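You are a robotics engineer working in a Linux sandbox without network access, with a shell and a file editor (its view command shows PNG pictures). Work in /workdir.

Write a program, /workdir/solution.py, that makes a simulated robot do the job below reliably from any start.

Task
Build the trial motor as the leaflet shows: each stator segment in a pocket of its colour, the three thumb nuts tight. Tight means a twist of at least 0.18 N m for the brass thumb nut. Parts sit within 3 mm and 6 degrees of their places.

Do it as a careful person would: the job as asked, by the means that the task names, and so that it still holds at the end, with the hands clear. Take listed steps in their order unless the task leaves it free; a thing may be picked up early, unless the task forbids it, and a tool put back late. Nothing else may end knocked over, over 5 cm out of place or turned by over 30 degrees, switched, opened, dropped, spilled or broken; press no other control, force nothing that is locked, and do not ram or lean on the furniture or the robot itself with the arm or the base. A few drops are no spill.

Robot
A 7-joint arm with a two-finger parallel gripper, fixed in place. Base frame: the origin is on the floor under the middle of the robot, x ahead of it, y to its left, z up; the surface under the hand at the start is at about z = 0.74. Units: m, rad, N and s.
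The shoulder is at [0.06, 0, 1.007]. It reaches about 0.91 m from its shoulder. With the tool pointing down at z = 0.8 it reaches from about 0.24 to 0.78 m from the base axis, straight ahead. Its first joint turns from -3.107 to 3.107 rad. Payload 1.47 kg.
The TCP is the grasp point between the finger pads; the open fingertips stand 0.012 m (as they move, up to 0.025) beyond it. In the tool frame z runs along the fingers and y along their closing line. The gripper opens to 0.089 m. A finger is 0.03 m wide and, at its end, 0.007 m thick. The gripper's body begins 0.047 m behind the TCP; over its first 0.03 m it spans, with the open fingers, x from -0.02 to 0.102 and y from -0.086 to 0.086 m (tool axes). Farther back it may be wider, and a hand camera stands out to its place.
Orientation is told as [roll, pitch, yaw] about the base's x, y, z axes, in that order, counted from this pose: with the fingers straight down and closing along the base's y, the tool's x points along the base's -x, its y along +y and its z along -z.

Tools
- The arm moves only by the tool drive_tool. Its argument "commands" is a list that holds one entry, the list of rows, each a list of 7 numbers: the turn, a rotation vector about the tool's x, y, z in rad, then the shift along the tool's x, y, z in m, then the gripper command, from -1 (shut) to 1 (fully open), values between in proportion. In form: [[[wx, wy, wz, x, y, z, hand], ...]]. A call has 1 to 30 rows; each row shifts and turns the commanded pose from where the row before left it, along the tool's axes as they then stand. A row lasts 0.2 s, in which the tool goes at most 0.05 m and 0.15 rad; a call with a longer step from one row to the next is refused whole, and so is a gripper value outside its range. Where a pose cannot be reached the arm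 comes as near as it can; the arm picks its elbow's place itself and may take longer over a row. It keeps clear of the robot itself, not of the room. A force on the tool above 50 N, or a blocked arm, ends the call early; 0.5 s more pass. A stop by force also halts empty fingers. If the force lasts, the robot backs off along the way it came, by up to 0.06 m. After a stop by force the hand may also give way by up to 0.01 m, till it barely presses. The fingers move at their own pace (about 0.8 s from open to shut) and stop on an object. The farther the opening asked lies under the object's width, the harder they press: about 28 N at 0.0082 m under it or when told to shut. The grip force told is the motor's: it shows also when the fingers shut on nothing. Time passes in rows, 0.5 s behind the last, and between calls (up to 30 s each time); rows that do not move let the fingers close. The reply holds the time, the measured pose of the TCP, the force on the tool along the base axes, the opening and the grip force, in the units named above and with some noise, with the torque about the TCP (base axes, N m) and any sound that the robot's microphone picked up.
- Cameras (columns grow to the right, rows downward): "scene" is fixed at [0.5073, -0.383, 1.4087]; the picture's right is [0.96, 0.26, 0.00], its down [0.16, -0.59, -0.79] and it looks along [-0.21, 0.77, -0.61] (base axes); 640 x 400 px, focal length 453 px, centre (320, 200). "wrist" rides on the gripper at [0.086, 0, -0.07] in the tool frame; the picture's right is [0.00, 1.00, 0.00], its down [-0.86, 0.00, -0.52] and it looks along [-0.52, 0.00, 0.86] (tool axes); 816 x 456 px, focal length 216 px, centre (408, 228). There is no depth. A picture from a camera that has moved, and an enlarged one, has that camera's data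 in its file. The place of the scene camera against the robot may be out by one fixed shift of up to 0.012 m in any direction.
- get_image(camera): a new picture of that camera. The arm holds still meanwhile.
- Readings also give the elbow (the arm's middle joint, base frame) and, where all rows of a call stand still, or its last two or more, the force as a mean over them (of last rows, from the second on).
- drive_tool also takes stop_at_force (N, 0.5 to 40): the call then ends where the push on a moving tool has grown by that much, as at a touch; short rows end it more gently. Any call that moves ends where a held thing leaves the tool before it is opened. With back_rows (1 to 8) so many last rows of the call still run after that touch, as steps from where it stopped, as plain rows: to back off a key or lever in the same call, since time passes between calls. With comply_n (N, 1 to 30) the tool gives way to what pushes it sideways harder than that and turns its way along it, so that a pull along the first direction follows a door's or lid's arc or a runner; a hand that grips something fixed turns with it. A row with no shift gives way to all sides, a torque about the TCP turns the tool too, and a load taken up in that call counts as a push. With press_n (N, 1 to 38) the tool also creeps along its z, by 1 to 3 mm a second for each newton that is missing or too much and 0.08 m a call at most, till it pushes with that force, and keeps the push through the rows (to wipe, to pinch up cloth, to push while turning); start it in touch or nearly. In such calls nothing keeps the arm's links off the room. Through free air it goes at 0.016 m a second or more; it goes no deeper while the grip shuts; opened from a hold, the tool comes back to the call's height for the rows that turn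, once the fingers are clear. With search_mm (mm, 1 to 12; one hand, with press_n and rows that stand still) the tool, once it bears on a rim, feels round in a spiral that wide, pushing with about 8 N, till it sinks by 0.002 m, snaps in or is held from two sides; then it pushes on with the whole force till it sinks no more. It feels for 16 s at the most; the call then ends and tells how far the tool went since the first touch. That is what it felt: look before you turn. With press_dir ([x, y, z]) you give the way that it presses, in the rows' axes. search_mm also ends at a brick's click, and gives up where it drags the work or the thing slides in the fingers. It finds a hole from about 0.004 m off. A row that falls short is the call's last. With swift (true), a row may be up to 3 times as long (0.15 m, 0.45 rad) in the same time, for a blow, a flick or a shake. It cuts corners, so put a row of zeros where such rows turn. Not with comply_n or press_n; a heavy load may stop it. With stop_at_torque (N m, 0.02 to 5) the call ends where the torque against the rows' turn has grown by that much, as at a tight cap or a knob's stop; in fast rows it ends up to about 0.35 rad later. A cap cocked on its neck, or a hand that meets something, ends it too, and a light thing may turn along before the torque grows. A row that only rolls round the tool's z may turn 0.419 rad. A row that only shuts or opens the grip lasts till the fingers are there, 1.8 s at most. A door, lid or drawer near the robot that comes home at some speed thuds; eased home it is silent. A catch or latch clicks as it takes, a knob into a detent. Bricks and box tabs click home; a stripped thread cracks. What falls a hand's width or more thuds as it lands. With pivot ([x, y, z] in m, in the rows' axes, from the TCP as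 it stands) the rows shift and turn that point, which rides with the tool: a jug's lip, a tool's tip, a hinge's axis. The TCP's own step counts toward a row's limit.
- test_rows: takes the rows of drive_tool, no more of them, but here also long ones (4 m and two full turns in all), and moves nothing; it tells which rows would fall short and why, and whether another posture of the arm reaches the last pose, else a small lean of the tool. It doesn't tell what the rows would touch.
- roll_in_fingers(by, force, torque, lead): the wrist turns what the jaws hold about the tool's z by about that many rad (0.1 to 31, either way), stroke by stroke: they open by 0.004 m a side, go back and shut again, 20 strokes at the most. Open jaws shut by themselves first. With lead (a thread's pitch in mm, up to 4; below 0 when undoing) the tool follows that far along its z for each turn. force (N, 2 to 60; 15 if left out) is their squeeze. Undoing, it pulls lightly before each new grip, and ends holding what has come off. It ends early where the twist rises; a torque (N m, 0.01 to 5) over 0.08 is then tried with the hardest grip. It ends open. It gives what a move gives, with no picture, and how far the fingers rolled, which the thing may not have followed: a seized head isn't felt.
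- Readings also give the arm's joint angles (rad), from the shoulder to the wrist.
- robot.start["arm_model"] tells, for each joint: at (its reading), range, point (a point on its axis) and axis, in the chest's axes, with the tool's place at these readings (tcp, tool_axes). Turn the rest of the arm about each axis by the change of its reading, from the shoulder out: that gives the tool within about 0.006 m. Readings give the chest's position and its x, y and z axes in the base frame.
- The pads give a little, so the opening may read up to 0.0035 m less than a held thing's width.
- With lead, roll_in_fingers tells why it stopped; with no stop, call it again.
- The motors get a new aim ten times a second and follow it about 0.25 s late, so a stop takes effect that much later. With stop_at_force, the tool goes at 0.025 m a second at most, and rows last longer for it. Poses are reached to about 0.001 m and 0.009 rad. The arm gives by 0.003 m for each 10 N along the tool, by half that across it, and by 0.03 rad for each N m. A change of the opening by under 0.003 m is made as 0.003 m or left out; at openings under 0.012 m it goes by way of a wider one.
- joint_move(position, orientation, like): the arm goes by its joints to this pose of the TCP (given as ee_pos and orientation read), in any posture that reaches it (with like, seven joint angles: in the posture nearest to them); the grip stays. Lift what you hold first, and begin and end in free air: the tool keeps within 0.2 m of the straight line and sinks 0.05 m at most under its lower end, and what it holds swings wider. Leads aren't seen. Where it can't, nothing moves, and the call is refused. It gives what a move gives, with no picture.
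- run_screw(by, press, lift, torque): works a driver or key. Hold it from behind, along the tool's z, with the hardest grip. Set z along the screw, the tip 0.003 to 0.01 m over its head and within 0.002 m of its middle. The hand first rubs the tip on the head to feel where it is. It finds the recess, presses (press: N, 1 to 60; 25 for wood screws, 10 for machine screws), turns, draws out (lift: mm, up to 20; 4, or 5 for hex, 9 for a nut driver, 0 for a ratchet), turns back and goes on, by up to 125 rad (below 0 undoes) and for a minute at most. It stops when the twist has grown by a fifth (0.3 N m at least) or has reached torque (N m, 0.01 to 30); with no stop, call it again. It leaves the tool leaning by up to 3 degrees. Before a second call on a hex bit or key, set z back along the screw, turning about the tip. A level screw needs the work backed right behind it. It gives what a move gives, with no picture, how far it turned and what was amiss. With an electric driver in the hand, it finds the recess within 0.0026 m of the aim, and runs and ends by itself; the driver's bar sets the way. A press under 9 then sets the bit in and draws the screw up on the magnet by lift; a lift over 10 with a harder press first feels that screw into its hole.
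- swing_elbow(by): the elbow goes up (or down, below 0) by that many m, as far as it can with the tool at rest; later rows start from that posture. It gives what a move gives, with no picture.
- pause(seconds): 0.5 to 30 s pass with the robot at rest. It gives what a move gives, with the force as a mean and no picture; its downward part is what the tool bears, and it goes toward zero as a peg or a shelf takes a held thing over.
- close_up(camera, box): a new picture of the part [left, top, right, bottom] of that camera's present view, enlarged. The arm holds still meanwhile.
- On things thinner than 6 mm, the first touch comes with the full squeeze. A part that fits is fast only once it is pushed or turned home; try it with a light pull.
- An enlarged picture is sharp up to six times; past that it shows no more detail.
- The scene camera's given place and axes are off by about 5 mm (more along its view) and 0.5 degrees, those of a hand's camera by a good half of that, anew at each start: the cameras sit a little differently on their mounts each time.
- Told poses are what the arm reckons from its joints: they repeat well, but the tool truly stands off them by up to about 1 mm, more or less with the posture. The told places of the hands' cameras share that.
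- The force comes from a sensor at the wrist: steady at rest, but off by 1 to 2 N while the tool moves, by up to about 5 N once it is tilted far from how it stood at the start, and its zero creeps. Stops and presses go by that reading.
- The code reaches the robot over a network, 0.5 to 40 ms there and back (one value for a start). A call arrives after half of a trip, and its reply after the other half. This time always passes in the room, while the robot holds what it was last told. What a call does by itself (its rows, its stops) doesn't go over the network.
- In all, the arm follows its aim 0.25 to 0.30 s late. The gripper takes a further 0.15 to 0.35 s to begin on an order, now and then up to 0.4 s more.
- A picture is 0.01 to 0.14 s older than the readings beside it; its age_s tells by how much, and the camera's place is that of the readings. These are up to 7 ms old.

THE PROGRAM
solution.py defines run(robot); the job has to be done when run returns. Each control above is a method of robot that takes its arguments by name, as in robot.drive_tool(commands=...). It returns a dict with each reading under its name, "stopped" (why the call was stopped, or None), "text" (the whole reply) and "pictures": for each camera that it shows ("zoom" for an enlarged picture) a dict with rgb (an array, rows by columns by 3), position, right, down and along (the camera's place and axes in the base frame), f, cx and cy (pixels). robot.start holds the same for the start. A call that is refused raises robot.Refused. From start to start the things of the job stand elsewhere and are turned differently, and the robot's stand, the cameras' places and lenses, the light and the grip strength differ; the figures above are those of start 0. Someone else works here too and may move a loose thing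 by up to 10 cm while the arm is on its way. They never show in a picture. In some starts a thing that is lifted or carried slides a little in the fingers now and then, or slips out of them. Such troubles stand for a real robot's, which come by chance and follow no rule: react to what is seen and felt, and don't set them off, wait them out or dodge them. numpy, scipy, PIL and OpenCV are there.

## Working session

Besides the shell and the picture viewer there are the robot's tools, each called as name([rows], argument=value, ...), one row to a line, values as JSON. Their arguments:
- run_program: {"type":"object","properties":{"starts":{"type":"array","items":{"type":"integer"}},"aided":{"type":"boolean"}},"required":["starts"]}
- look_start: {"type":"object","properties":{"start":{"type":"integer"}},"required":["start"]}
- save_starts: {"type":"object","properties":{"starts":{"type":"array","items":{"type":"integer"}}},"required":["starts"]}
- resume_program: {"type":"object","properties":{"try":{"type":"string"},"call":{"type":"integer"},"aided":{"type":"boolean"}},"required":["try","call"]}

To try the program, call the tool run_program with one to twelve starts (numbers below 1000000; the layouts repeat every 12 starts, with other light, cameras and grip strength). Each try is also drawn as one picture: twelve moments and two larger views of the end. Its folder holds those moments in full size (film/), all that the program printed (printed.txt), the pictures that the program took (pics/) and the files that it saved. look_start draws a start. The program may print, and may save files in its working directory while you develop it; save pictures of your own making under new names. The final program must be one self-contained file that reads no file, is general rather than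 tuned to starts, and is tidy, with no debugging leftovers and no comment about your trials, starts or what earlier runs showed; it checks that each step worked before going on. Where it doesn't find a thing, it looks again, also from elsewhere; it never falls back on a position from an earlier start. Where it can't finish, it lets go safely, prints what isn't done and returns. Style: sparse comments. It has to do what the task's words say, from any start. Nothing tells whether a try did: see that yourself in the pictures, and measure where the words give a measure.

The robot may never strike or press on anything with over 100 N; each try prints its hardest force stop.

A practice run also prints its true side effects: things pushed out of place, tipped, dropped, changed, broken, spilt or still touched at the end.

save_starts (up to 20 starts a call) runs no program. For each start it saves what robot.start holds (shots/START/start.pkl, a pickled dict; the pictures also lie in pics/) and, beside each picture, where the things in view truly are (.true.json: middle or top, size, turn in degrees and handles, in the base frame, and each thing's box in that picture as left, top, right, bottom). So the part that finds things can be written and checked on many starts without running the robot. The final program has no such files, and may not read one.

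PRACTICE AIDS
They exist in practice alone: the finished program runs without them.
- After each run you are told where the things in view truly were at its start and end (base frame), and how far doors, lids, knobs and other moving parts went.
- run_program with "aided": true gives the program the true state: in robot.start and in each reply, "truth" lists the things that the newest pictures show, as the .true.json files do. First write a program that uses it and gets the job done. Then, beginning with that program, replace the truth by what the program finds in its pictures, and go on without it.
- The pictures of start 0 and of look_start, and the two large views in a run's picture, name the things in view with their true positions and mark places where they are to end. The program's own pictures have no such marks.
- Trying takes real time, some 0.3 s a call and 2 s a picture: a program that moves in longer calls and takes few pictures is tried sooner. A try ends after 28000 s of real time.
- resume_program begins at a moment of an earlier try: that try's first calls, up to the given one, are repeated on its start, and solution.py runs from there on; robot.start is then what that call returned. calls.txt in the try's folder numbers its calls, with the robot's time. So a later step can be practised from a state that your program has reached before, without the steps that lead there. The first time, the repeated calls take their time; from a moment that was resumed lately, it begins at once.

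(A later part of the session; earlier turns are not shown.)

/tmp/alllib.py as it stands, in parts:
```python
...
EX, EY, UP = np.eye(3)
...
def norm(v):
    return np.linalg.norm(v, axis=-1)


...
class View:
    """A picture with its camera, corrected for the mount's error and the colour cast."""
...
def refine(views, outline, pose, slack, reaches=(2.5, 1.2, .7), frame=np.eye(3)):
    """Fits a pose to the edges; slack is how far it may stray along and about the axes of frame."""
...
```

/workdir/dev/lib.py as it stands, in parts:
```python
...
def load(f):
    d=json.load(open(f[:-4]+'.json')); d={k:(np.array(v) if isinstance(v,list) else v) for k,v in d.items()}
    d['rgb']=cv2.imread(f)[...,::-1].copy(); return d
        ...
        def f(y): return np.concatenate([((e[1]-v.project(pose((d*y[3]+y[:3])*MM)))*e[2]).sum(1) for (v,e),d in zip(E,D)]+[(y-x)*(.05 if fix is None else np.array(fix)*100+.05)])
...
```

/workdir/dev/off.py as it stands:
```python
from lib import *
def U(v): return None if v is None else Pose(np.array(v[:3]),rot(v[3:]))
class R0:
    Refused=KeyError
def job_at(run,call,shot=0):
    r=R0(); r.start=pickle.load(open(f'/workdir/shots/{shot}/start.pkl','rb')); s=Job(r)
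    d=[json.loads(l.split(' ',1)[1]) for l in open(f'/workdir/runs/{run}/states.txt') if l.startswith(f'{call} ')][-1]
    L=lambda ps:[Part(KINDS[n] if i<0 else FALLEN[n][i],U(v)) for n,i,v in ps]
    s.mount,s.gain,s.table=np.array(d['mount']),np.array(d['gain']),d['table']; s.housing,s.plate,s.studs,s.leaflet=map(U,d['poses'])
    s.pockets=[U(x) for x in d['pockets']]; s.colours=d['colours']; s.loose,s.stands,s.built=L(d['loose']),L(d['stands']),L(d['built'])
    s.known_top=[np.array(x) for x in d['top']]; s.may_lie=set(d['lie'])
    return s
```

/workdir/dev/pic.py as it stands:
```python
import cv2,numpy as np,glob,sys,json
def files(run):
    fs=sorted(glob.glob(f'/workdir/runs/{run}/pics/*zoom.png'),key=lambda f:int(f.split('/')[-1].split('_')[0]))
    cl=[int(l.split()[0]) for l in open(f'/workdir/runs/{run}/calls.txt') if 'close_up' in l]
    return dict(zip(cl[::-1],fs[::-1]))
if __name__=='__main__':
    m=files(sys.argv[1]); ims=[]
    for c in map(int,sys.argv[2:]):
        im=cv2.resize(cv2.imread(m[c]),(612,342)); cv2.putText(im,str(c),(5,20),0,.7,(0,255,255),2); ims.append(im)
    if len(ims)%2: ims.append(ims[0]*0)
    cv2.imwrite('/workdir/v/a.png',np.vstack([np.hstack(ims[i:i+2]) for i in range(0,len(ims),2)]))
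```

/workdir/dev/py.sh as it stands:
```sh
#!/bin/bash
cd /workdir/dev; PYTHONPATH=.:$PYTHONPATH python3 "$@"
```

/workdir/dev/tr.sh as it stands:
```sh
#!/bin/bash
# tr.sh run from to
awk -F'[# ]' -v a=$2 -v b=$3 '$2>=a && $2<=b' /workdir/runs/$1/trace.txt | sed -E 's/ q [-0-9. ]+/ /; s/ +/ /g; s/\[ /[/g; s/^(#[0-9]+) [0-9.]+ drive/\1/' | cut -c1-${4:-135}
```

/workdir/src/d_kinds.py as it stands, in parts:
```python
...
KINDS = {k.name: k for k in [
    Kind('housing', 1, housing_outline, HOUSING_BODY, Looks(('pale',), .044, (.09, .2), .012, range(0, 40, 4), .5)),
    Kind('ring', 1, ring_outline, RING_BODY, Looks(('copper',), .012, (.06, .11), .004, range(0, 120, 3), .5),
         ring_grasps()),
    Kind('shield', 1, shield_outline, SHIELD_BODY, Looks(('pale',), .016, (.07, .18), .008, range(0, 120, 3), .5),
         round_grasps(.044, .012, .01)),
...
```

View /workdir/v/a.png

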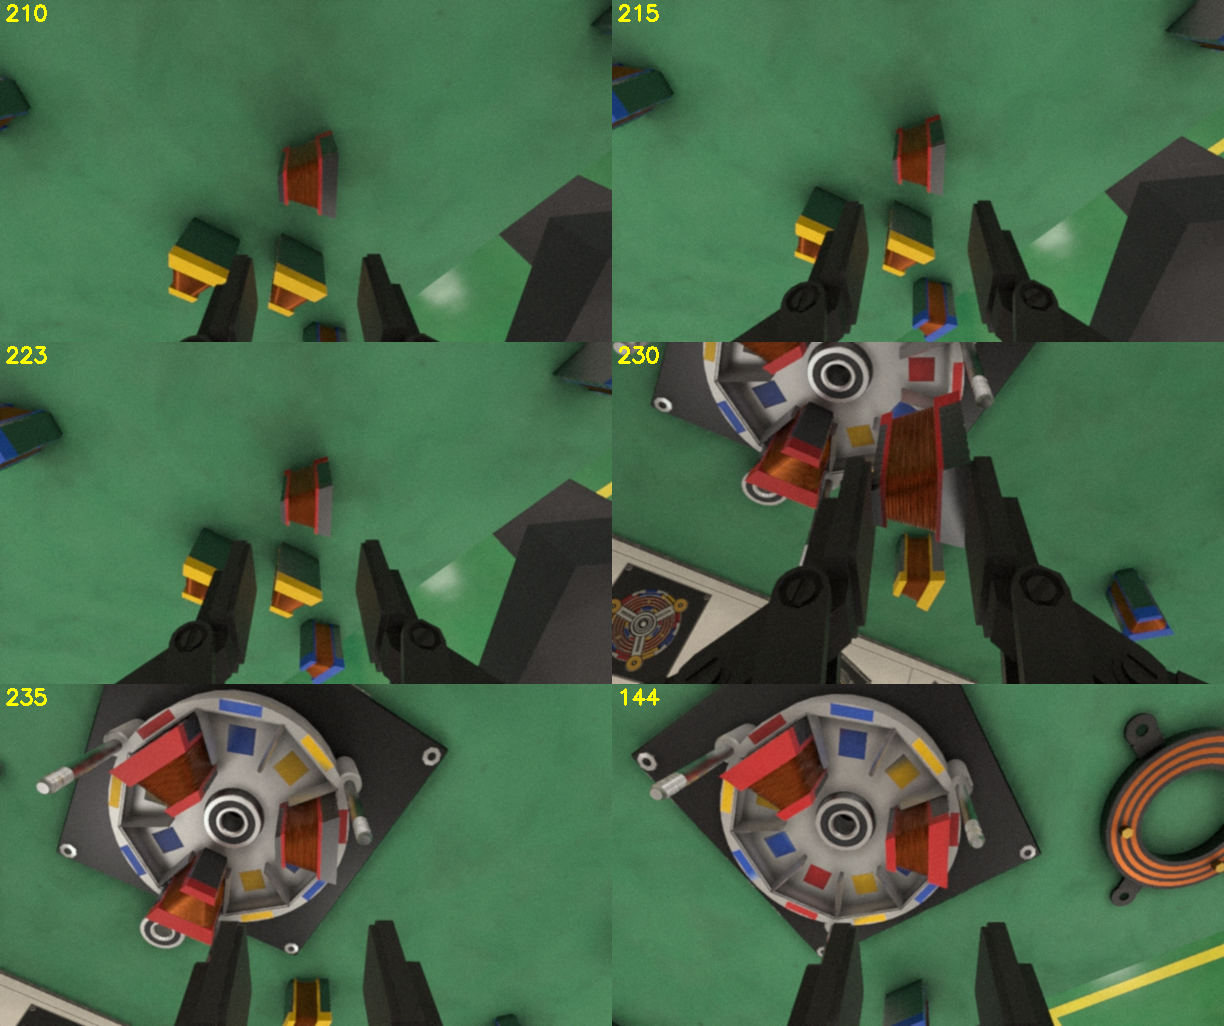

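```bash
cd /workdir && cat dev/lib.py | head -40; cat > dev/t7.py <<'E'
from off import *
from pic import files
run='072_start1078'; s=job_at(run,457); m=files(run)
seat=s.built[10].pose; k=KINDS['rotor']
for c in [c for c in sorted(m) if 343<c<470]:
    d=json.load(open(m[c][:-4]+'.json')); d['rgb']=cv2.imread(m[c])[...,::-1].copy()
    d={**d,**{kk:d.get(kk) for kk in d}}
    try: v=View(d,s.mount,s.gain)
    except Exception as e: print(list(d)); break
    if norm((v.eye-seat.p)[:2])>.15: continue
    r=sorted(((refine([v],k.outline,seat+h*UP,(.0004,.0004,.003,.004,.004,.02))) for h in np.arange(0,.02,.004)),key=lambda f:-f[0])[0]
    print(c,'%.2f %.1f'%(r[0],(r[1].p[2]-seat.p[2])*1e3),np.round((v.eye-seat.p)*1e3))
E
dev/py.sh t7.py; dev/tr.sh 072_start1078 339 346 | cut -c1-130
```

```text
import glob, json, pickle, sys, time
SRC=''.join(open(f).read() for f in sorted(glob.glob('/workdir/src/[a-z]_*.py')))
open('/tmp/alllib.py','w').write(SRC)
exec(compile(SRC,'/tmp/alllib.py','exec'))
np.set_printoptions(suppress=True,precision=2,linewidth=170)
def load(f):
    d=json.load(open(f[:-4]+'.json')); d={k:(np.array(v) if isinstance(v,list) else v) for k,v in d.items()}
    d['rgb']=cv2.imread(f)[...,::-1].copy(); return d
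def overlay(view,items,scale=1,label=True):
    im=cv2.resize(np.clip(view.img[...,2::-1],0,255).astype(np.uint8),None,fx=scale,fy=scale,interpolation=cv2.INTER_CUBIC)
    for it in items:
        outline,pose,text=(it.kind.outline,it.pose,'%s %.2f'%(it.kind.name,it.score)) if isinstance(it,Part) else it
        rows,P,uv,n=view.place(outline,pose)
        for u,s in zip((uv+.5)*scale-.5,view.shows(P)):
            if abs(u).max()<9999: cv2.circle(im,(int(round(u[0])),int(round(u[1]))),0 if scale<2 else 1,(255,255,0) if s else (255,0,255),-1)
        u=view.project(pose.p)*scale
        if label and abs(u).max()<9999: cv2.putText(im,text,(int(u[0])-20,int(u[1])+25),0,.42,(255,255,255),1)
    return im
from mont import mont
def truth(s): return json.load(open(f'/workdir/shots/{s%12}/pics/000_scene.true.json'))['things']
CAL0=np.load('/workdir/dev/cal_0.npy')
def views_of(run,cal=CAL0): return {int(f.split('/')[-1][:3]):View(load(f),cal[:6],cal[10:13]) for f in sorted(glob.glob(f'/workdir/runs/{run}/pics/*zoom.png'))}
def circle(views,pose,c,r,z,mix=ANY,about=0,half=np.pi,side=None,reaches=(1.5,1,.6,.4),fix=None):
    x=np.array([c[0],c[1],z,r],float)
    for reach in reaches:
        def ol(eye,x=x):
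            ab,hf=(about,half) if side is None else (bearing_of(side*(eye-np.r_[x[:2],0]*MM)),1.5)
            rows=arc(x[3],x[2],mix,60,ab,hf); rows[:,:2]+=x[:2]*MM; return rows
        E=[(v,e) for v in views for e in [v.edges(ol,pose,reach*MM)] if e and len(e[0])>3]
        D=[unit((e[0]-np.r_[x[:2],0]*MM)*FLAT) for v,e in E]
        def f(y): return np.concatenate([((e[1]-v.project(pose((d*y[3]+y[:3])*MM)))*e[2]).sum(1) for (v,e),d in zip(E,D)]+[(y-x)*(.05 if fix is None else np.array(fix)*100+.05)])
        s=least_squares(f,x,loss='cauchy',f_scale=.5); x=s.x
    return 'r_c %.2f ang %.2f z %.2f r %.2f  inl %d/%d'%(norm(x[:2]),np.degrees(bearing_of(x)),x[2],x[3],(abs(s.fun)<.8).sum(),60*len(views))
import re
def cal(run):
    return np.array(json.loads(re.search(r'CAL=(\[.*\])',open(f'/workdir/runs/{run}/log.txt').read()).group(1)))
def sweep_views(run,n=8,first=0):
    c=cal(run); fs=sorted(glob.glob(f'/workdir/runs/{run}/pics/*zoom.png'),key=lambda f:int(f.split('/')[-1].split('_')[0]))[first:first+n]
    return [View(load(f),c[:6],c[10:13]) for f in fs]
def crop(view,p,half=60,scale=3,items=()):
346 0.88 -0.8 [ 55.  65. 278.]
348 0.85 -2.2 [-54. -30. 280.]
351 0.80 -0.2 [ 52.  27. 280.]
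353 0.00 0.0 [  58. -111.  136.]
359 0.14 7.0 [ 14.  85. 202.]
366 0.96 -0.1 [ 15.  84. 220.]
368 0.90 -3.0 [-53. -29. 279.]
370 0.93 -0.4 [ 53.  28. 279.]
382 0.00 0.0 [ -5.  17. 209.]
387 0.64 -1.5 [ -6.  18. 232.]
390 0.84 -2.2 [-54. -28. 280.]
392 0.89 -0.5 [ 53.  27. 280.]
404 0.55 0.2 [-16. 133. 207.]
409 0.70 0.2 [-17. 134. 230.]
413 0.80 -2.0 [-54. -30. 280.]
415 0.89 -0.6 [ 52.  27. 279.]
423 0.43 0.4 [-111.   68.  207.]
430 0.59 1.8 [-110.   67.  231.]
432 0.90 -2.7 [-54. -29. 280.]
435 0.89 -1.0 [ 52.  27. 280.]
444 0.73 -1.2 [-30.  80. 239.]
452 0.32 6.0 [-29.  79. 250.]
455 0.37 16.2 [-53. -29. 281.]
457 0.40 0.9 [ 53.  26. 279.]
465 0.15 8.4 [-44.  73. 240.]
#339 4 [449.6 449.5 934.7] [0.1 20.2 -135.1] F [0.3 -0.4 -4.8] T [5. 3. 3.] w11.9 g28 
#341 2 [449. 448.9 928.5] [0.1 20.2 -135.1] F [0.3 -0.4 -4.8] T [4. 2. 3.] w11.9 g28 
#342 25 [449.5 450. 868.6] [0.1 20.2 -135.1] F [0.8 -0.3 -0.7] T [7. 4. 4.] w11.9 g28 
#343 1 [449.6 450.1 868.2] [0.1 20.2 -135.1] F [0.4 -0.3 0.3] T [3. 6. 3.] w33.5 g0 
#344 5 [449.6 450. 938. ] [0.1 20.2 -135.1] F [0.4 -0.4 0.2] T [4. 3. 3.] w33.5 g0 
#345 10 [449.1 448.9 967.7] [0. -0.1 -130.9] F [0.3 -0.3 -0.1] T [4. 3. 0.] w33.5 g0 
```

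```bash
cd /workdir; wc -l src/*.py; cat src/d_kinds.py
```

```text
   91 src/a_head.py
  302 src/b_shapes.py
  215 src/c_view.py
  279 src/d_kinds.py
   53 src/e_calib.py
  190 src/f_arm.py
  318 src/g_bench.py
  256 src/h_handling.py
  307 src/z_job.py
 2011 total
# ---------------------------------------------------------------- the hand and its grasps

OPEN = .089
HAND_DOWN = np.diag([1., -1., -1.])
LEANS = (.35, .6, .8, .96, 1.08)
ALL_ROUND = np.arange(24) * TAU / 24
SQUARE_OR_ASKEW = {0: 0, 90: 0, 30: 3, 60: 3, 120: 3, 150: 3}


def hand(yaw, lean=0.):
    """Tool axes with the camera's side along yaw and the fingers leaning that way."""
    return rot(yaw * UP) @ rot(-lean * EY) @ HAND_DOWN


def tip(width):
    """How far the fingertips stand beyond the TCP at this opening."""
    return np.sqrt(.055 ** 2 - (.03547 - (OPEN - width) / 2) ** 2) - .02974


def hand_boxes(width):
    """Boxes in the tool frame that hold the fingers (the first eight), the gripper, the camera and the wrist."""
    w, t = width / 2, tip(width)
    finger = np.array([[(-.015, w, t - .013), (.015, w + .007, t)], [(-.015, w, t - .032), (.015, w + .0135, t - .013)],
                       [(-.015, w, t - .052), (.015, w + .025, t - .032)], [(-.015, w, -.06), (.015, w + .043, t - .052)]])
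    body = [[(-.02, -.052, -.08), (.02, .052, -.047)], [(-.042, -.055, -.26), (.042, .055, -.077)],
            [(.02, -.03, -.11), (.103, .03, -.05)], [(-.067, -.03, -.14), (-.02, .03, -.092)]]
    return np.vstack([finger, np.sort(finger * [1, -1, 1], axis=1), body])


@dataclass
class Grasp:
    """The hand's pose on a part. It suits the motor, or rights a fallen part at one of some leans, or only moves it."""
    pose: Pose
    width: float
    cost: float = 0.
    suits: bool = False
    rights: tuple = ()
    inside: bool = False
    opening: float = OPEN
    doubt: float = 0.


def grasp_at(point, yaw, width, lean=0., edge=0., roll=0., **use):
    """The fingertips' line passes through point, edge off its middle."""
    R = rot(roll * heading(yaw)) @ hand(yaw, lean)
    return Grasp(Pose(point - R @ [-edge, 0, tip(width)], R), width, **use)


def pinch(middle, yaw, width, tips, low, cost=0., suits=False, roll=0.):
    """A straight grasp with the fingertips at height tips, and leaning ones with the pads' corners at height low."""
    out = [grasp_at(middle + tips * UP, yaw, width, roll=roll, cost=cost, suits=suits)]
    for lean in LEANS:
        edge = .012 * min(1., lean / .6)
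        point = middle + (low + (.015 - edge) * np.sin(lean)) * UP
        out.append(grasp_at(point, yaw, width, lean, edge, roll, cost=cost + 2 * lean, suits=suits and low > .07))
    return out


def round_grasps(width, tips, low):
    return [g for a in ALL_ROUND for g in pinch(np.zeros(3), a, width, tips, low, suits=True)]


def block_grasps(body, costs, tips, low):
    """Grasps across a block from several sides, given by their angles in degrees."""
    out = []
    for degrees, cost in costs.items():
        x, y = heading(np.radians([degrees, degrees + 90]))
        gripped = body[body[:, 2] > low]
        along, across = gripped @ x, gripped @ y
        touch = min((along[abs(across - e) < MM] for e in (across.min(), across.max())), key=np.ptp)
        middle = touch.mean() * x + (across.min() + across.max()) / 2 * y
        out += [g for s in (-1, 1) for g in pinch(middle, bearing_of(s * x), np.ptp(across), tips, low, cost)]
    return out


def segment_grasps():
    costs = {0: 0, 70: 1, 110: 1, 15: 2, 165: 2, 90: 3, 55: 3, 125: 3, 35: 4, 145: 4}
    return [grasp_at(.037 * UP, a, .03, suits=True) for a in (0, np.pi)] + block_grasps(SEGMENT_BODY, costs, .026, .022)


def ring_grasps():
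    walls = [a for a in ALL_ROUND if abs(wrap(a, TAU / 3)) > .5]
    return ([grasp_at(.003 * UP, a, .039, suits=True, inside=True) for a in ALL_ROUND]
            + [g for a in walls for s in (-1, 1) for g in pinch(.0415 * heading(a), a + s * TAU / 4, .023, .003, .003, 1)])


def righting(point, width, leans, tilt, edge=0., roll=0., turn=TAU / 4, yaw=0.):
    """Grasps from which the hand swings over to turn a part up, leaving it at most tilt to fall by itself."""
    return [grasp_at(np.array(point), yaw, width, -lean, edge, roll,
                     rights=tuple(a for a in (1.05, .92, .8) if -.05 < turn - lean - a < tilt)) for lean in leans]


# ---------------------------------------------------------------- the sorts of parts

@dataclass
class Looks:
    """What gives a part away in a picture: patches of a colour, their height and length, and the search round them.
    A token is an edge that settles a doubt between this attitude and another."""
    masks: tuple
    face: float
    lengths: tuple
    span: float
    turns: tuple = (0,)
    good: float = .62
    blurred: bool = False
    token: np.ndarray = None


@dataclass(eq=False)
class Kind:
    """A sort of part as it stands; for a fallen one, rest is the pose of the standing one's frame."""
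    name: str
    count: int
    outline: object
    body: np.ndarray
    looks: Looks
    grasps: list = ()
    rest: Pose = None

    def __post_init__(self):
        self.radius, self.height = norm(self.body[:, :2]).max(), self.body[:, 2].max()


KINDS = {k.name: k for k in [
    Kind('housing', 1, housing_outline, HOUSING_BODY, Looks(('pale',), .044, (.09, .2), .012, range(0, 40, 4), .5)),
    Kind('ring', 1, ring_outline, RING_BODY, Looks(('copper',), .012, (.06, .11), .004, range(0, 120, 3), .5),
         ring_grasps()),
    Kind('shield', 1, shield_outline, SHIELD_BODY, Looks(('pale',), .016, (.07, .18), .008, range(0, 120, 3), .5),
         round_grasps(.044, .012, .01)),
    Kind('stand', 1, stand_outline, STAND_BODY, Looks(('pale',), .027, (.035, .08), .014, range(0, 90, 6))),
    Kind('rotor', 1, rotor_outline, ROTOR_BODY, Looks(('yellow',), .05, (.034, .07), .01, good=.55),
         round_grasps(.012, .085, .078)),
    *[Kind(c, 3, segment_outline(c), SEGMENT_BODY, Looks((c,), .044, (.024, .075), .018, range(0, 360, 10), .55),
           segment_grasps()) for c in PAINT],
    Kind('bearing', 2, bearing_outline, drum(16, 0, 16), Looks(('pale', 'neutral'), .016, (.014, .045), .006),
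         round_grasps(.032, .0095, .003)),
    Kind('nut', 3, nut_outline, NUT_BODY, Looks(('yellow',), .015, (.02, .045), .008), round_grasps(.026, .007, .004)),
    Kind('spacer', 3, spacer_outline, drum(7.5, 0, 16), Looks(('pale',), .012, (.011, .04), .006),
         round_grasps(.015, .008, .003))]}
LOOSE = [k for k in KINDS.values() if k.grasps]


def fallen(name, down, outline, looks, grasps, costs=None):
    """The kind as it lies with a direction of its own down, in a frame whose x runs to its top end."""
    standing, down = KINDS[name], unit(np.array(down, float))
    x = EX if down[2] == 1 else unit(UP - down[2] * down)
    R = np.array([x, np.cross(-down, x), -down])
    points = standing.body @ R.T
    rest = Pose(-(points.min(0) + np.ptp(points, axis=0) * FLAT / 2), R)
    body = rest(standing.body)
    low = .3 * body[:, 2].max()
    return Kind(name, standing.count, lambda eye: moved(outline(rest.inv()(eye)), rest), body, looks,
                grasps + block_grasps(body, costs or {}, low, .6 * low), rest)


def fallen_segments(colour):
    outline, looks = fallen_segment_outline(colour), Looks((colour,), .025, (.014, .07), .024, range(0, 360, 10), .55)
    costs = {90: 0, 0: 2, 60: 3, 120: 3, 30: 3, 150: 3}
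    cases = [(-EY, righting([.002, 0, .02], .0374, (.35, .55, .7), .33)),
             (EY, righting([.012, 0, .0018], .0364, (.22,), .33, -.015)),
             (UP, righting([0, 0, .03], .03, (.3, .5), .5))]
    cases += [([.94 * s, -.342, 0], righting([.01, -.0022 * s, .0122], .03, (.25, .45), .33, -.015, .349 * s))
              for s in (-1, 1)]
    return [fallen(colour, down, outline, looks, grasps, costs) for down, grasps in cases]


def fallen_rotor():
    grasps = [grasp_at(np.array([.018, 0, .018]), 0., .012, -lean, suits=True) for lean in (.52, .6)]
    for a in (0, np.pi):
        for roll in (0, -.4, .4):
            middle = -.022 * EX + .008 * np.sin(roll) * heading(a + TAU / 4)
            grasps += pinch(middle, a, .048, .016, .012, 3 * abs(roll), roll=roll)
    looks = Looks(('neutral',), .024, (.04, .16), .03, range(0, 360, 5), .65, True)
    return fallen('rotor', EX, fallen_rotor_outline, looks, grasps)


def fallen_nuts():
    """Upside down, from where it is first stood on its rim; on its rim; and leaning on its collar."""
    looks = Looks(('yellow',), .014, (.01, .045), .012, range(0, 360, 10))
    flips = [g for a in ALL_ROUND for g in righting([0, 0, .0049], .026, (.24,), .3, .001, yaw=a)]
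    upside_down = replace(KINDS['nut'].looks, good=.8, token=arc(7.55, 15.7, ANY, 30))
    return [fallen('nut', UP, nut_outline, upside_down, flips, dict.fromkeys(SQUARE_OR_ASKEW, 0)),
            fallen('nut', EX, nut_outline, looks, righting([.0023, 0, .0115], .026, (.35, .2), .45, .007), SQUARE_OR_ASKEW),
            fallen('nut', [6, 0, -5.6], nut_outline, looks, righting([0, 0, .01], .026, (0.,), .3, .008, turn=.82),
                   {**SQUARE_OR_ASKEW, 90: 4})]


def fallen_bearing():
    grasps = [g for a in (0, np.pi) for g in righting([0, 0, .0125], .032, (.4, .25), .4, .007, yaw=a)]
    looks = Looks(('pale',), .028, (.014, .045), .008, range(0, 180, 6))
    return fallen('bearing', EX, fallen_bearing_outline, looks, grasps, SQUARE_OR_ASKEW)


def fallen_spacer():
    grasps = [g for s in (-1, 1) for g in righting([-.003 * s, 0, .0025], .015, (0.,), .55, .015, yaw=np.arccos(s))]
    looks = Looks(('pale',), .008, (.014, .04), .006, range(0, 180, 10))
    return fallen('spacer', EX, turned_outline([(7.5, 0, 16)], 3.6, LIGHT, 1.3), looks, grasps, SQUARE_OR_ASKEW)


FALLEN = {**{c: fallen_segments(c) for c in PAINT}, 'rotor': [fallen_rotor()], 'nut': fallen_nuts(),
          'bearing': [fallen_bearing()], 'spacer': [fallen_spacer()]}
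AT_FIRST_SIGHT = LOOSE + FALLEN['nut'][:1]
ON_TABLE = (.004, .004, .0003, .001, .001, .2)


@dataclass(eq=False)
class Part:
    kind: Kind
    pose: Pose
    score: float = 1.
    slant: float = 0.

    @property
    def rank(self):
        return KINDS[self.kind.name].radius

    @property
    def points(self):
        return self.pose(self.kind.body)


def stray_part(name, pose):
    """A part that lies anyhow, with grasps where it is narrow and steep; a leaning rotor's are on its shaft."""
    kind = KINDS[name]
    points = pose(kind.body)
    if name == 'rotor' and pose.R[2, 2] > .75:
        leaning = Pose(pose.p, rot(bearing_of(pose.R[:, 2]) * UP) @ rot(pose.tilt * EY))
        return Part(replace(kind, grasps=[g for g in kind.grasps if abs(g.pose.R[0, 1]) < .01]), leaning)
    if name in ('ring', 'shield'):
        level = upright(pose([0, 0, kind.looks.face]) - kind.looks.face * UP, pose.yaw)
        grasps = [replace(g, suits=False) for g in kind.grasps]
    else:
        level, grasps = upright(points.min(0) + np.ptp(points, axis=0) * FLAT / 2), []
        body = points - level.p
        for depth in np.array([.007, .011, .016, .024]).clip(0, .8 * np.ptp(body[:, 2])):
            tips, costs = body[:, 2].max() - depth, {}
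            for degrees in range(0, 180, 10):
                across = body @ heading(np.radians(degrees + 90))
                held, lower = body[:, 2] > tips, body[:, 2] > tips - .005
                sides = [body[held & (abs(across - e) < 1.5 * MM)] - e * heading(np.radians(degrees + 90))
                         for e in (across[held].min(), across[held].max())]
                if np.ptp(across[held]) < .062:
                    flare = np.ptp(across[lower]) - np.ptp(across[held])
                    costs[degrees] = 300 * cdist(*sides).min() + 1000 * flare + .03 / depth
            grasps += block_grasps(body, costs, tips, tips)
    grasps = [replace(g, doubt=.01) for g in grasps]
    return Part(Kind(name, 1, None, level.inv()(points), kind.looks, grasps, ORIGIN), level)


def match(view, kind, p, span):
    poses = [upright(p, a) for a in np.radians(kind.looks.turns)]
    rough, pose = view.search(kind.outline, poses, span, max(1.5 * MM, span / 8))
    if rough < .2:
        return Part(kind, pose, 0.)
    score, pose = refine([view], kind.outline, pose, ON_TABLE)
    if kind.looks.blurred:
        score = view.stands_out(kind.outline, pose)
    elif kind.rest and 'pale' in kind.looks.masks:
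        score *= view.shows(pose(kind.body)).mean() > .8 and view.sharpness(kind.outline, pose) > .45
    if kind.looks.token is not None:
        score *= 1.5 * (refine([view], lambda eye: kind.looks.token, pose, np.full(6, .0005), (.9, .7))[0] > .42)
    return Part(kind, pose, score, norm(unit(pose.p - view.eye)[:2]))


def detect(view, table, kinds, wanted, clear=True):
    """Finds the parts of these kinds in one picture, at the places that are wanted."""
    found = []
    for kind in kinds:
        looks, tried = kind.looks, []
        for mask in looks.masks:
            for middle, deepest, length in blobs(view, view.masks[mask] & clear, table + looks.face):
                p = (deepest if kind.name in ('housing', 'shield') else middle) * FLAT + table * UP
                fits = looks.lengths[0] < length < looks.lengths[1]
                if fits and wanted(p) and all(norm(p - t) > looks.span / 2 for t in tried):
                    tried.append(p)
                    found.append(match(view, kind, p, looks.span))
    return [f for f in found if f.score > f.kind.looks.good]
```

```bash
cd /workdir; cat src/z_job.py
```

```text
# ---------------------------------------------------------------- the job

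NUT_TORQUE, SNUG = .28, .04
RUN_DOWN = [(13., NUT_TORQUE), (13., NUT_TORQUE), (5., NUT_TORQUE), (8., SNUG)]
TIGHTEN = [(13., NUT_TORQUE)] * 6
NUDGES = np.vstack([np.zeros((2, 3)), 1.2 * MM * heading(np.r_[THIRDS + np.pi, THIRDS])])


@dataclass
class Fit:
    """How a part goes in. The heights are those of its foot over the table."""
    kind: str
    home: float         # where it rests
    entry: float        # where it may first touch
    caught: float       # below this it has found its seat
    release: float      # the opening that lets it go
    pusher: float       # the opening for pressing on it
    top: float          # the face that is pressed on, over its foot
    drop: float = 0.    # how far it slides home by itself
    force: float = 8.   # the push that sets it in
    firm: float = 14.   # the push that brings it home

    @property
    def press_fit(self):
        return self.firm > 20


ROTOR = Fit('rotor', .02, .074, .03, .034, 0., .118, drop=.0005)
UPPER_BEARING = Fit('bearing', .104, .138, .135, .042, .015, .016, firm=35.)
LEAFLET_STEPS = [
    Fit('bearing', .022, .044, .0292, .04, 0., .016, firm=44.),
    *[Fit(colour, .03, .074, .046, .038, 0., .044, drop=.009) for colour in ('red', 'yellow', 'blue') for _ in range(3)],
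    ROTOR,
    Fit('ring', .074, .1085, .09, .028, .07, .011, force=10.),
    *[Fit('spacer', .078, .1085, .097, .025, .01, .016, force=6.)] * 3,
    Fit('shield', .094, .138, .101, .056, .033, .018),
    UPPER_BEARING,
    *[Fit('nut', .1, .1085, .1072, .04, .04, .016, force=4.)] * 3]


class Job(Handling):
    """Goes through the leaflet's steps."""

    def __init__(self, robot):
        super().__init__(robot)
        self.seat, self.regrasps = None, 0
        self.setbacks = (Trouble, ValueError, robot.Refused)

    def seats(self, fit):
        """The poses that the part may end in."""
        if fit.kind in PAINT:
            poses = [p for p, c in zip(self.pockets, self.colours) if c == fit.kind]
        elif fit.kind in ('ring', 'shield'):
            poses = [self.studs @ upright([0, 0, 0], a) for a in THIRDS]
        else:
            places = self.studs(STUD_RADIUS * heading(THIRDS)) if fit.kind in ('spacer', 'nut') else [self.housing.p]
            poses = [upright(p, a) for p in places for a in ALL_ROUND]
        poses = [pose + fit.home * UP for pose in poses]
        return [pose for pose in poses if all(p.kind.name != fit.kind or norm(pose.p - p.pose.p) > .01 for p in self.built)]

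    def choose_seat(self, fit):
        on_part, points = self.load.held.inv(), self.obstacles()
        options = [(self.strain(s @ on_part) + cramped(self.gap(s @ on_part + fit.drop * UP, fit.release, points)), s)
                   for s in self.seats(fit) if self.arm.reaches(s @ on_part)]
        if not options:
            raise Trouble(f'the {fit.kind} is held the wrong way for its seat')
        return min(options, key=lambda o: o[0])[1]

    def foot(self):
        return (self.arm.pose @ self.load.held).p[2] - self.table

    def line_up(self, fit, seat):
        """Sees how the part lies in the fingers, and gives the hand's pose that puts it on its seat."""
        doubtful = not self.measure_load(.13 if self.regrasps < 2 else .25)
        held = self.load.held
        doubtful |= fit.kind == 'nut' and (held.tilt > .05 or norm(held.p[:2]) > .002)
        goal = seat @ held.inv()
        if doubtful and self.regrasps < 4 or not self.arm.reaches(goal):
            self.regrasps += 1
            raise Trouble(f'the {fit.kind} has slid in the fingers')
        return goal

    def insert(self, fit, seat):
        """Lowers the held part into its seat till it is caught there."""
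        arm = self.arm
        near, clear = ((fit.entry - fit.home + h) * UP for h in (.008, .016))
        self.travel(seat @ self.load.held.inv() + clear)
        for nudge in NUDGES:
            goal = self.line_up(fit, seat) + nudge
            if apart(arm.pose, goal)[1] < .06:
                self.settle(goal + near)
                self.check_hold(arm.feel(goal + fit.drop * UP, fit.force))
                if self.foot() < fit.caught:
                    return
            self.drive(straight(arm.aim, goal + clear, .015, .06) + [goal + clear])
        raise Trouble(f'the {fit.kind} does not go into its seat')

    def leave(self, fit, seat):
        """Takes the caught part as far as the hold on it allows, and lets go."""
        goal, self.load = seat @ self.load.held.inv(), None
        if fit.press_fit:
            self.push(goal.p + max(0., self.arm.pose.p[2] - .005 - goal.p[2]) * UP, 15)
        elif fit.kind == 'nut':
            self.turn(seat, RUN_DOWN)
        self.let_go(fit.release, .07)

    def push(self, goal, limit):
        """Pushes straight down till the TCP is at the goal or the force at its limit, and eases off."""
        arm = self.arm
        R, out = arm.pose.R, heading(arm.azimuth(goal))
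        for _ in range(30):
            step = min(.004, (limit - arm.force[2]) / 1700, arm.pose.p[2] - goal[2] + .001)
            if arm.pose.p[2] < goal[2] or arm.force[2] > limit - 1.2:
                break
            side = (.5 * (goal - arm.pose.p) + arm.force / 4000) * FLAT - .15 * step * out
            if arm.move(arm.aim + (side - step * UP)):
                break
        arm.follow(straight(arm.aim, Pose(goal * FLAT + arm.pose.p[2] * UP, R), .01))

    def come_over(self, fit, seat, tips, anew=False):
        """Goes over a seated part, and gives the pose in which the fingertips are that high over its foot."""
        arm, points = self.arm, np.vstack([self.obstacles(), seat(KINDS[fit.kind].body)])
        poses = [Pose(seat.p + (tips + tip(fit.pusher)) * UP, hand(a)) for a in seat.yaw + ALL_ROUND]
        goal = min(filter(arm.reaches, poses), key=lambda p: self.strain(p) + 2 * anew * abs(np.cos(p.yaw - arm.pose.yaw))
                   + cramped(self.gap(p + .003 * UP, fit.pusher, points)))
        over = goal + (fit.entry - fit.home + fit.top - tips + .005) * UP
        arm.grip(fit.pusher)
        self.travel(over)
        self.settle(over)
        return goal

    def press(self, fit, seat, force, anew=False):
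        """Presses on the part, if a force is given, and feels how high it then stands."""
        arm = self.arm
        level = self.come_over(fit, seat, fit.top, anew)
        down = level + -.005 * UP
        if arm.feel(down, 4) and force:
            self.push(down.p, min(44, force))
            self.rise(.005)
            arm.feel(down, 3)
        proud = arm.pose.p[2] - level.p[2]
        self.rise(.06)
        return proud

    def turn(self, seat, stages):
        """Rolls the nut by stages of angle and torque; tells after what angle it resisted, if it did."""
        arm, rolled, stalls = self.arm, 0., 0
        for angle, torque in stages:
            if rolled:
                self.settle(Pose(seat.p + (.0075 + tip(.026)) * UP, hand(arm.pose.yaw)))
            reply = self.robot.roll_in_fingers(by=angle, force=15., torque=torque, lead=1.)
            stopped = arm.read(reply) or ''
            arm.aim, arm.asked = arm.pose, arm.width
            rolled += reply['fingers rolled']
            if arm.width < .02:
                self.lost = seat.p
                raise Trouble('the nut is not between the fingers')
            stalls += any(float(twist) > .21 for twist in re.findall(r'slip, at about ([\d.]+) N m', stopped))
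            if 'twist at the wrist rose' in stopped or stalls > 1:
                return rolled

    def tighten(self, fit, seat):
        """Takes a nut that is on its stud, turns it tight and tells by what angle."""
        goal = self.come_over(fit, seat, .006)
        if self.arm.feel(goal, 5):
            raise Trouble('the fingers do not get round the nut')
        rolled = self.turn(seat, TIGHTEN)
        if rolled is None:
            raise Trouble('the nut does not get tight')
        self.let_go(fit.release, .07)
        return rolled

    def inspect(self, fit, seat):
        """How high the picture shows the part over its seat; None if it does not show it there."""
        kind, arm = KINDS[fit.kind], self.arm
        if norm((arm.pose.p - seat.p)[:2]) > .02 or arm.pose.tilt > .2:
            self.travel(Pose(seat.p + (kind.height + .09) * UP, hand(arm.azimuth(seat.p))))
        view = self.view(seat([0, 0, kind.looks.face]), 1.7 if kind.radius > .05 else 2.5)
        score, pose = max((refine([view], kind.outline, seat + h * UP, (.0004, .0004, .003, .004, .004, .02))
                           for h in np.arange(0, fit.entry - fit.home + .004, .004)), key=lambda f: f[0])
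        return pose.p[2] - seat.p[2] if score > .5 else None

    def secure(self, fit, seat):
        """Brings the part right down in its seat, and tells whether it is."""
        for attempt in range(8 if fit.press_fit else 4):
            proud = None if fit.press_fit else self.inspect(fit, seat)
            if proud is not None and -.0035 < proud < .002:
                return True
            if fit.kind == 'nut':
                if self.tighten(fit, seat) < 2 and proud is None:
                    return True
                continue
            proud = self.press(fit, seat, fit.firm + 4 * attempt, attempt > 0)
            if proud < -.0035 or proud > .005 and not fit.press_fit:
                return False
            if proud < .0015 + .0002 * attempt:
                return True
        return False

    def lower_rotor(self, seat, proud, anew):
        """Takes a raised rotor by its shaft, which sets it upright, and brings it down."""
        arm, fit = self.arm, replace(ROTOR, pusher=.03)
        goal = self.come_over(fit, seat, fit.top + proud - .015, anew) + (tip(.012) - tip(fit.pusher)) * UP
        arm.feel(goal, 4)
        arm.grip(0.)
        arm.feel(goal + .002 * UP, 15)
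        arm.feel(goal + -proud * UP, 15)
        self.let_go(fit.pusher, .06)
        self.press(ROTOR, seat, UPPER_BEARING.firm)

    def check_shaft(self):
        """Feels whether the rotor and the upper bearing are still right down, and brings them back if they are not."""
        rotor, bearing = (self.built[LEAFLET_STEPS.index(fit)].pose for fit in (ROTOR, UPPER_BEARING))
        for attempt in range(6):
            proud = self.press(ROTOR, rotor, 0)
            if proud > .002:
                self.lower_rotor(rotor, proud, attempt > 0)
            elif abs(self.press(UPPER_BEARING, bearing, 0)) > .002:
                self.secure(UPPER_BEARING, bearing)
            elif proud > -.0035:
                return
        raise Hopeless('the rotor and the upper bearing do not sit right')

    def recover(self):
        """Puts down what the hand holds after a step has gone wrong, or finds out where the part is."""
        if self.load:
            self.put_down()
            self.seat = None
        self.unwind()
        self.rise_to(.19)
        if self.lost is not None and self.left:
            fit = self.left[0]
            if not self.seat or norm((self.lost - self.seat.p)[:2]) > .05 or self.inspect(fit, self.seat) is None:
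                self.seat = None
                self.look_round(fit.kind, self.lost)
                self.clear_fixture(fit.kind, self.seats(fit))
        self.lost = None

    @property
    def left(self):
        return LEAFLET_STEPS[len(self.built):]

    def mount_part(self):
        fit = self.left[0]
        if not self.seat:
            if not self.load:
                self.fetch(fit.kind, self.seats(fit))
            self.seat = self.choose_seat(fit)
            self.insert(fit, self.seat)
            if fit.press_fit and self.foot() < fit.home + .0025:
                # A bearing that goes in slack would not stay put; it sits fast once it is turned a little.
                self.drive(straight(self.arm.aim, self.arm.aim + .02 * UP, .004))
                self.seat = self.seat @ upright([0, 0, 0], TAU / 24)
                self.insert(fit, self.seat)
            self.leave(fit, self.seat)
        if not self.secure(fit, self.seat):
            self.seat, self.lost = None, self.seat.p
            raise Trouble(f'the {fit.kind} does not sit right')
        self.built.append(Part(KINDS[fit.kind], self.seat))
        self.seat, self.regrasps, self.searches = None, 0, 0

    def tighten_nuts(self):
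        """Goes round twice, with all three nuts down on the shield, so that it is clamped evenly."""
        for fit, part in 2 * list(zip(LEAFLET_STEPS, self.built)):
            if fit.kind == 'nut':
                self.tighten(fit, part.pose)

    def persist(self, step):
        for attempt in range(16):
            try:
                if attempt:
                    self.recover()
                return step()
            except self.setbacks as trouble:
                print(f'Trying again, as {trouble}.')
        raise Hopeless('a step keeps failing')

    def build(self):
        self.persist(self.explore)
        for fit in self.left:
            self.persist(self.remember_fixture)
            self.persist(self.mount_part)
            if fit is UPPER_BEARING:
                self.persist(self.check_shaft)
        self.persist(self.tighten_nuts)
        self.persist(self.check_shaft)

    def withdraw(self):
        """Leaves the hand empty and clear of everything."""
        for _ in range(4):
            try:
                if self.load:
                    self.put_down()
                return self.rise_to(.25)
            except self.setbacks as trouble:
                print(f'The hand is not clear yet, as {trouble}.')


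def run(robot):
    job = Job(robot)
    try:
        job.build()
        print('The motor is built, and its nuts are tight.')
    except Exception as trouble:
        left = [fit.kind for fit in job.left] + ['tightening the nuts and checking the shaft']
        print(f'Stopped, as {trouble}. Not done: {", ".join(left)}.')
    job.withdraw()
```

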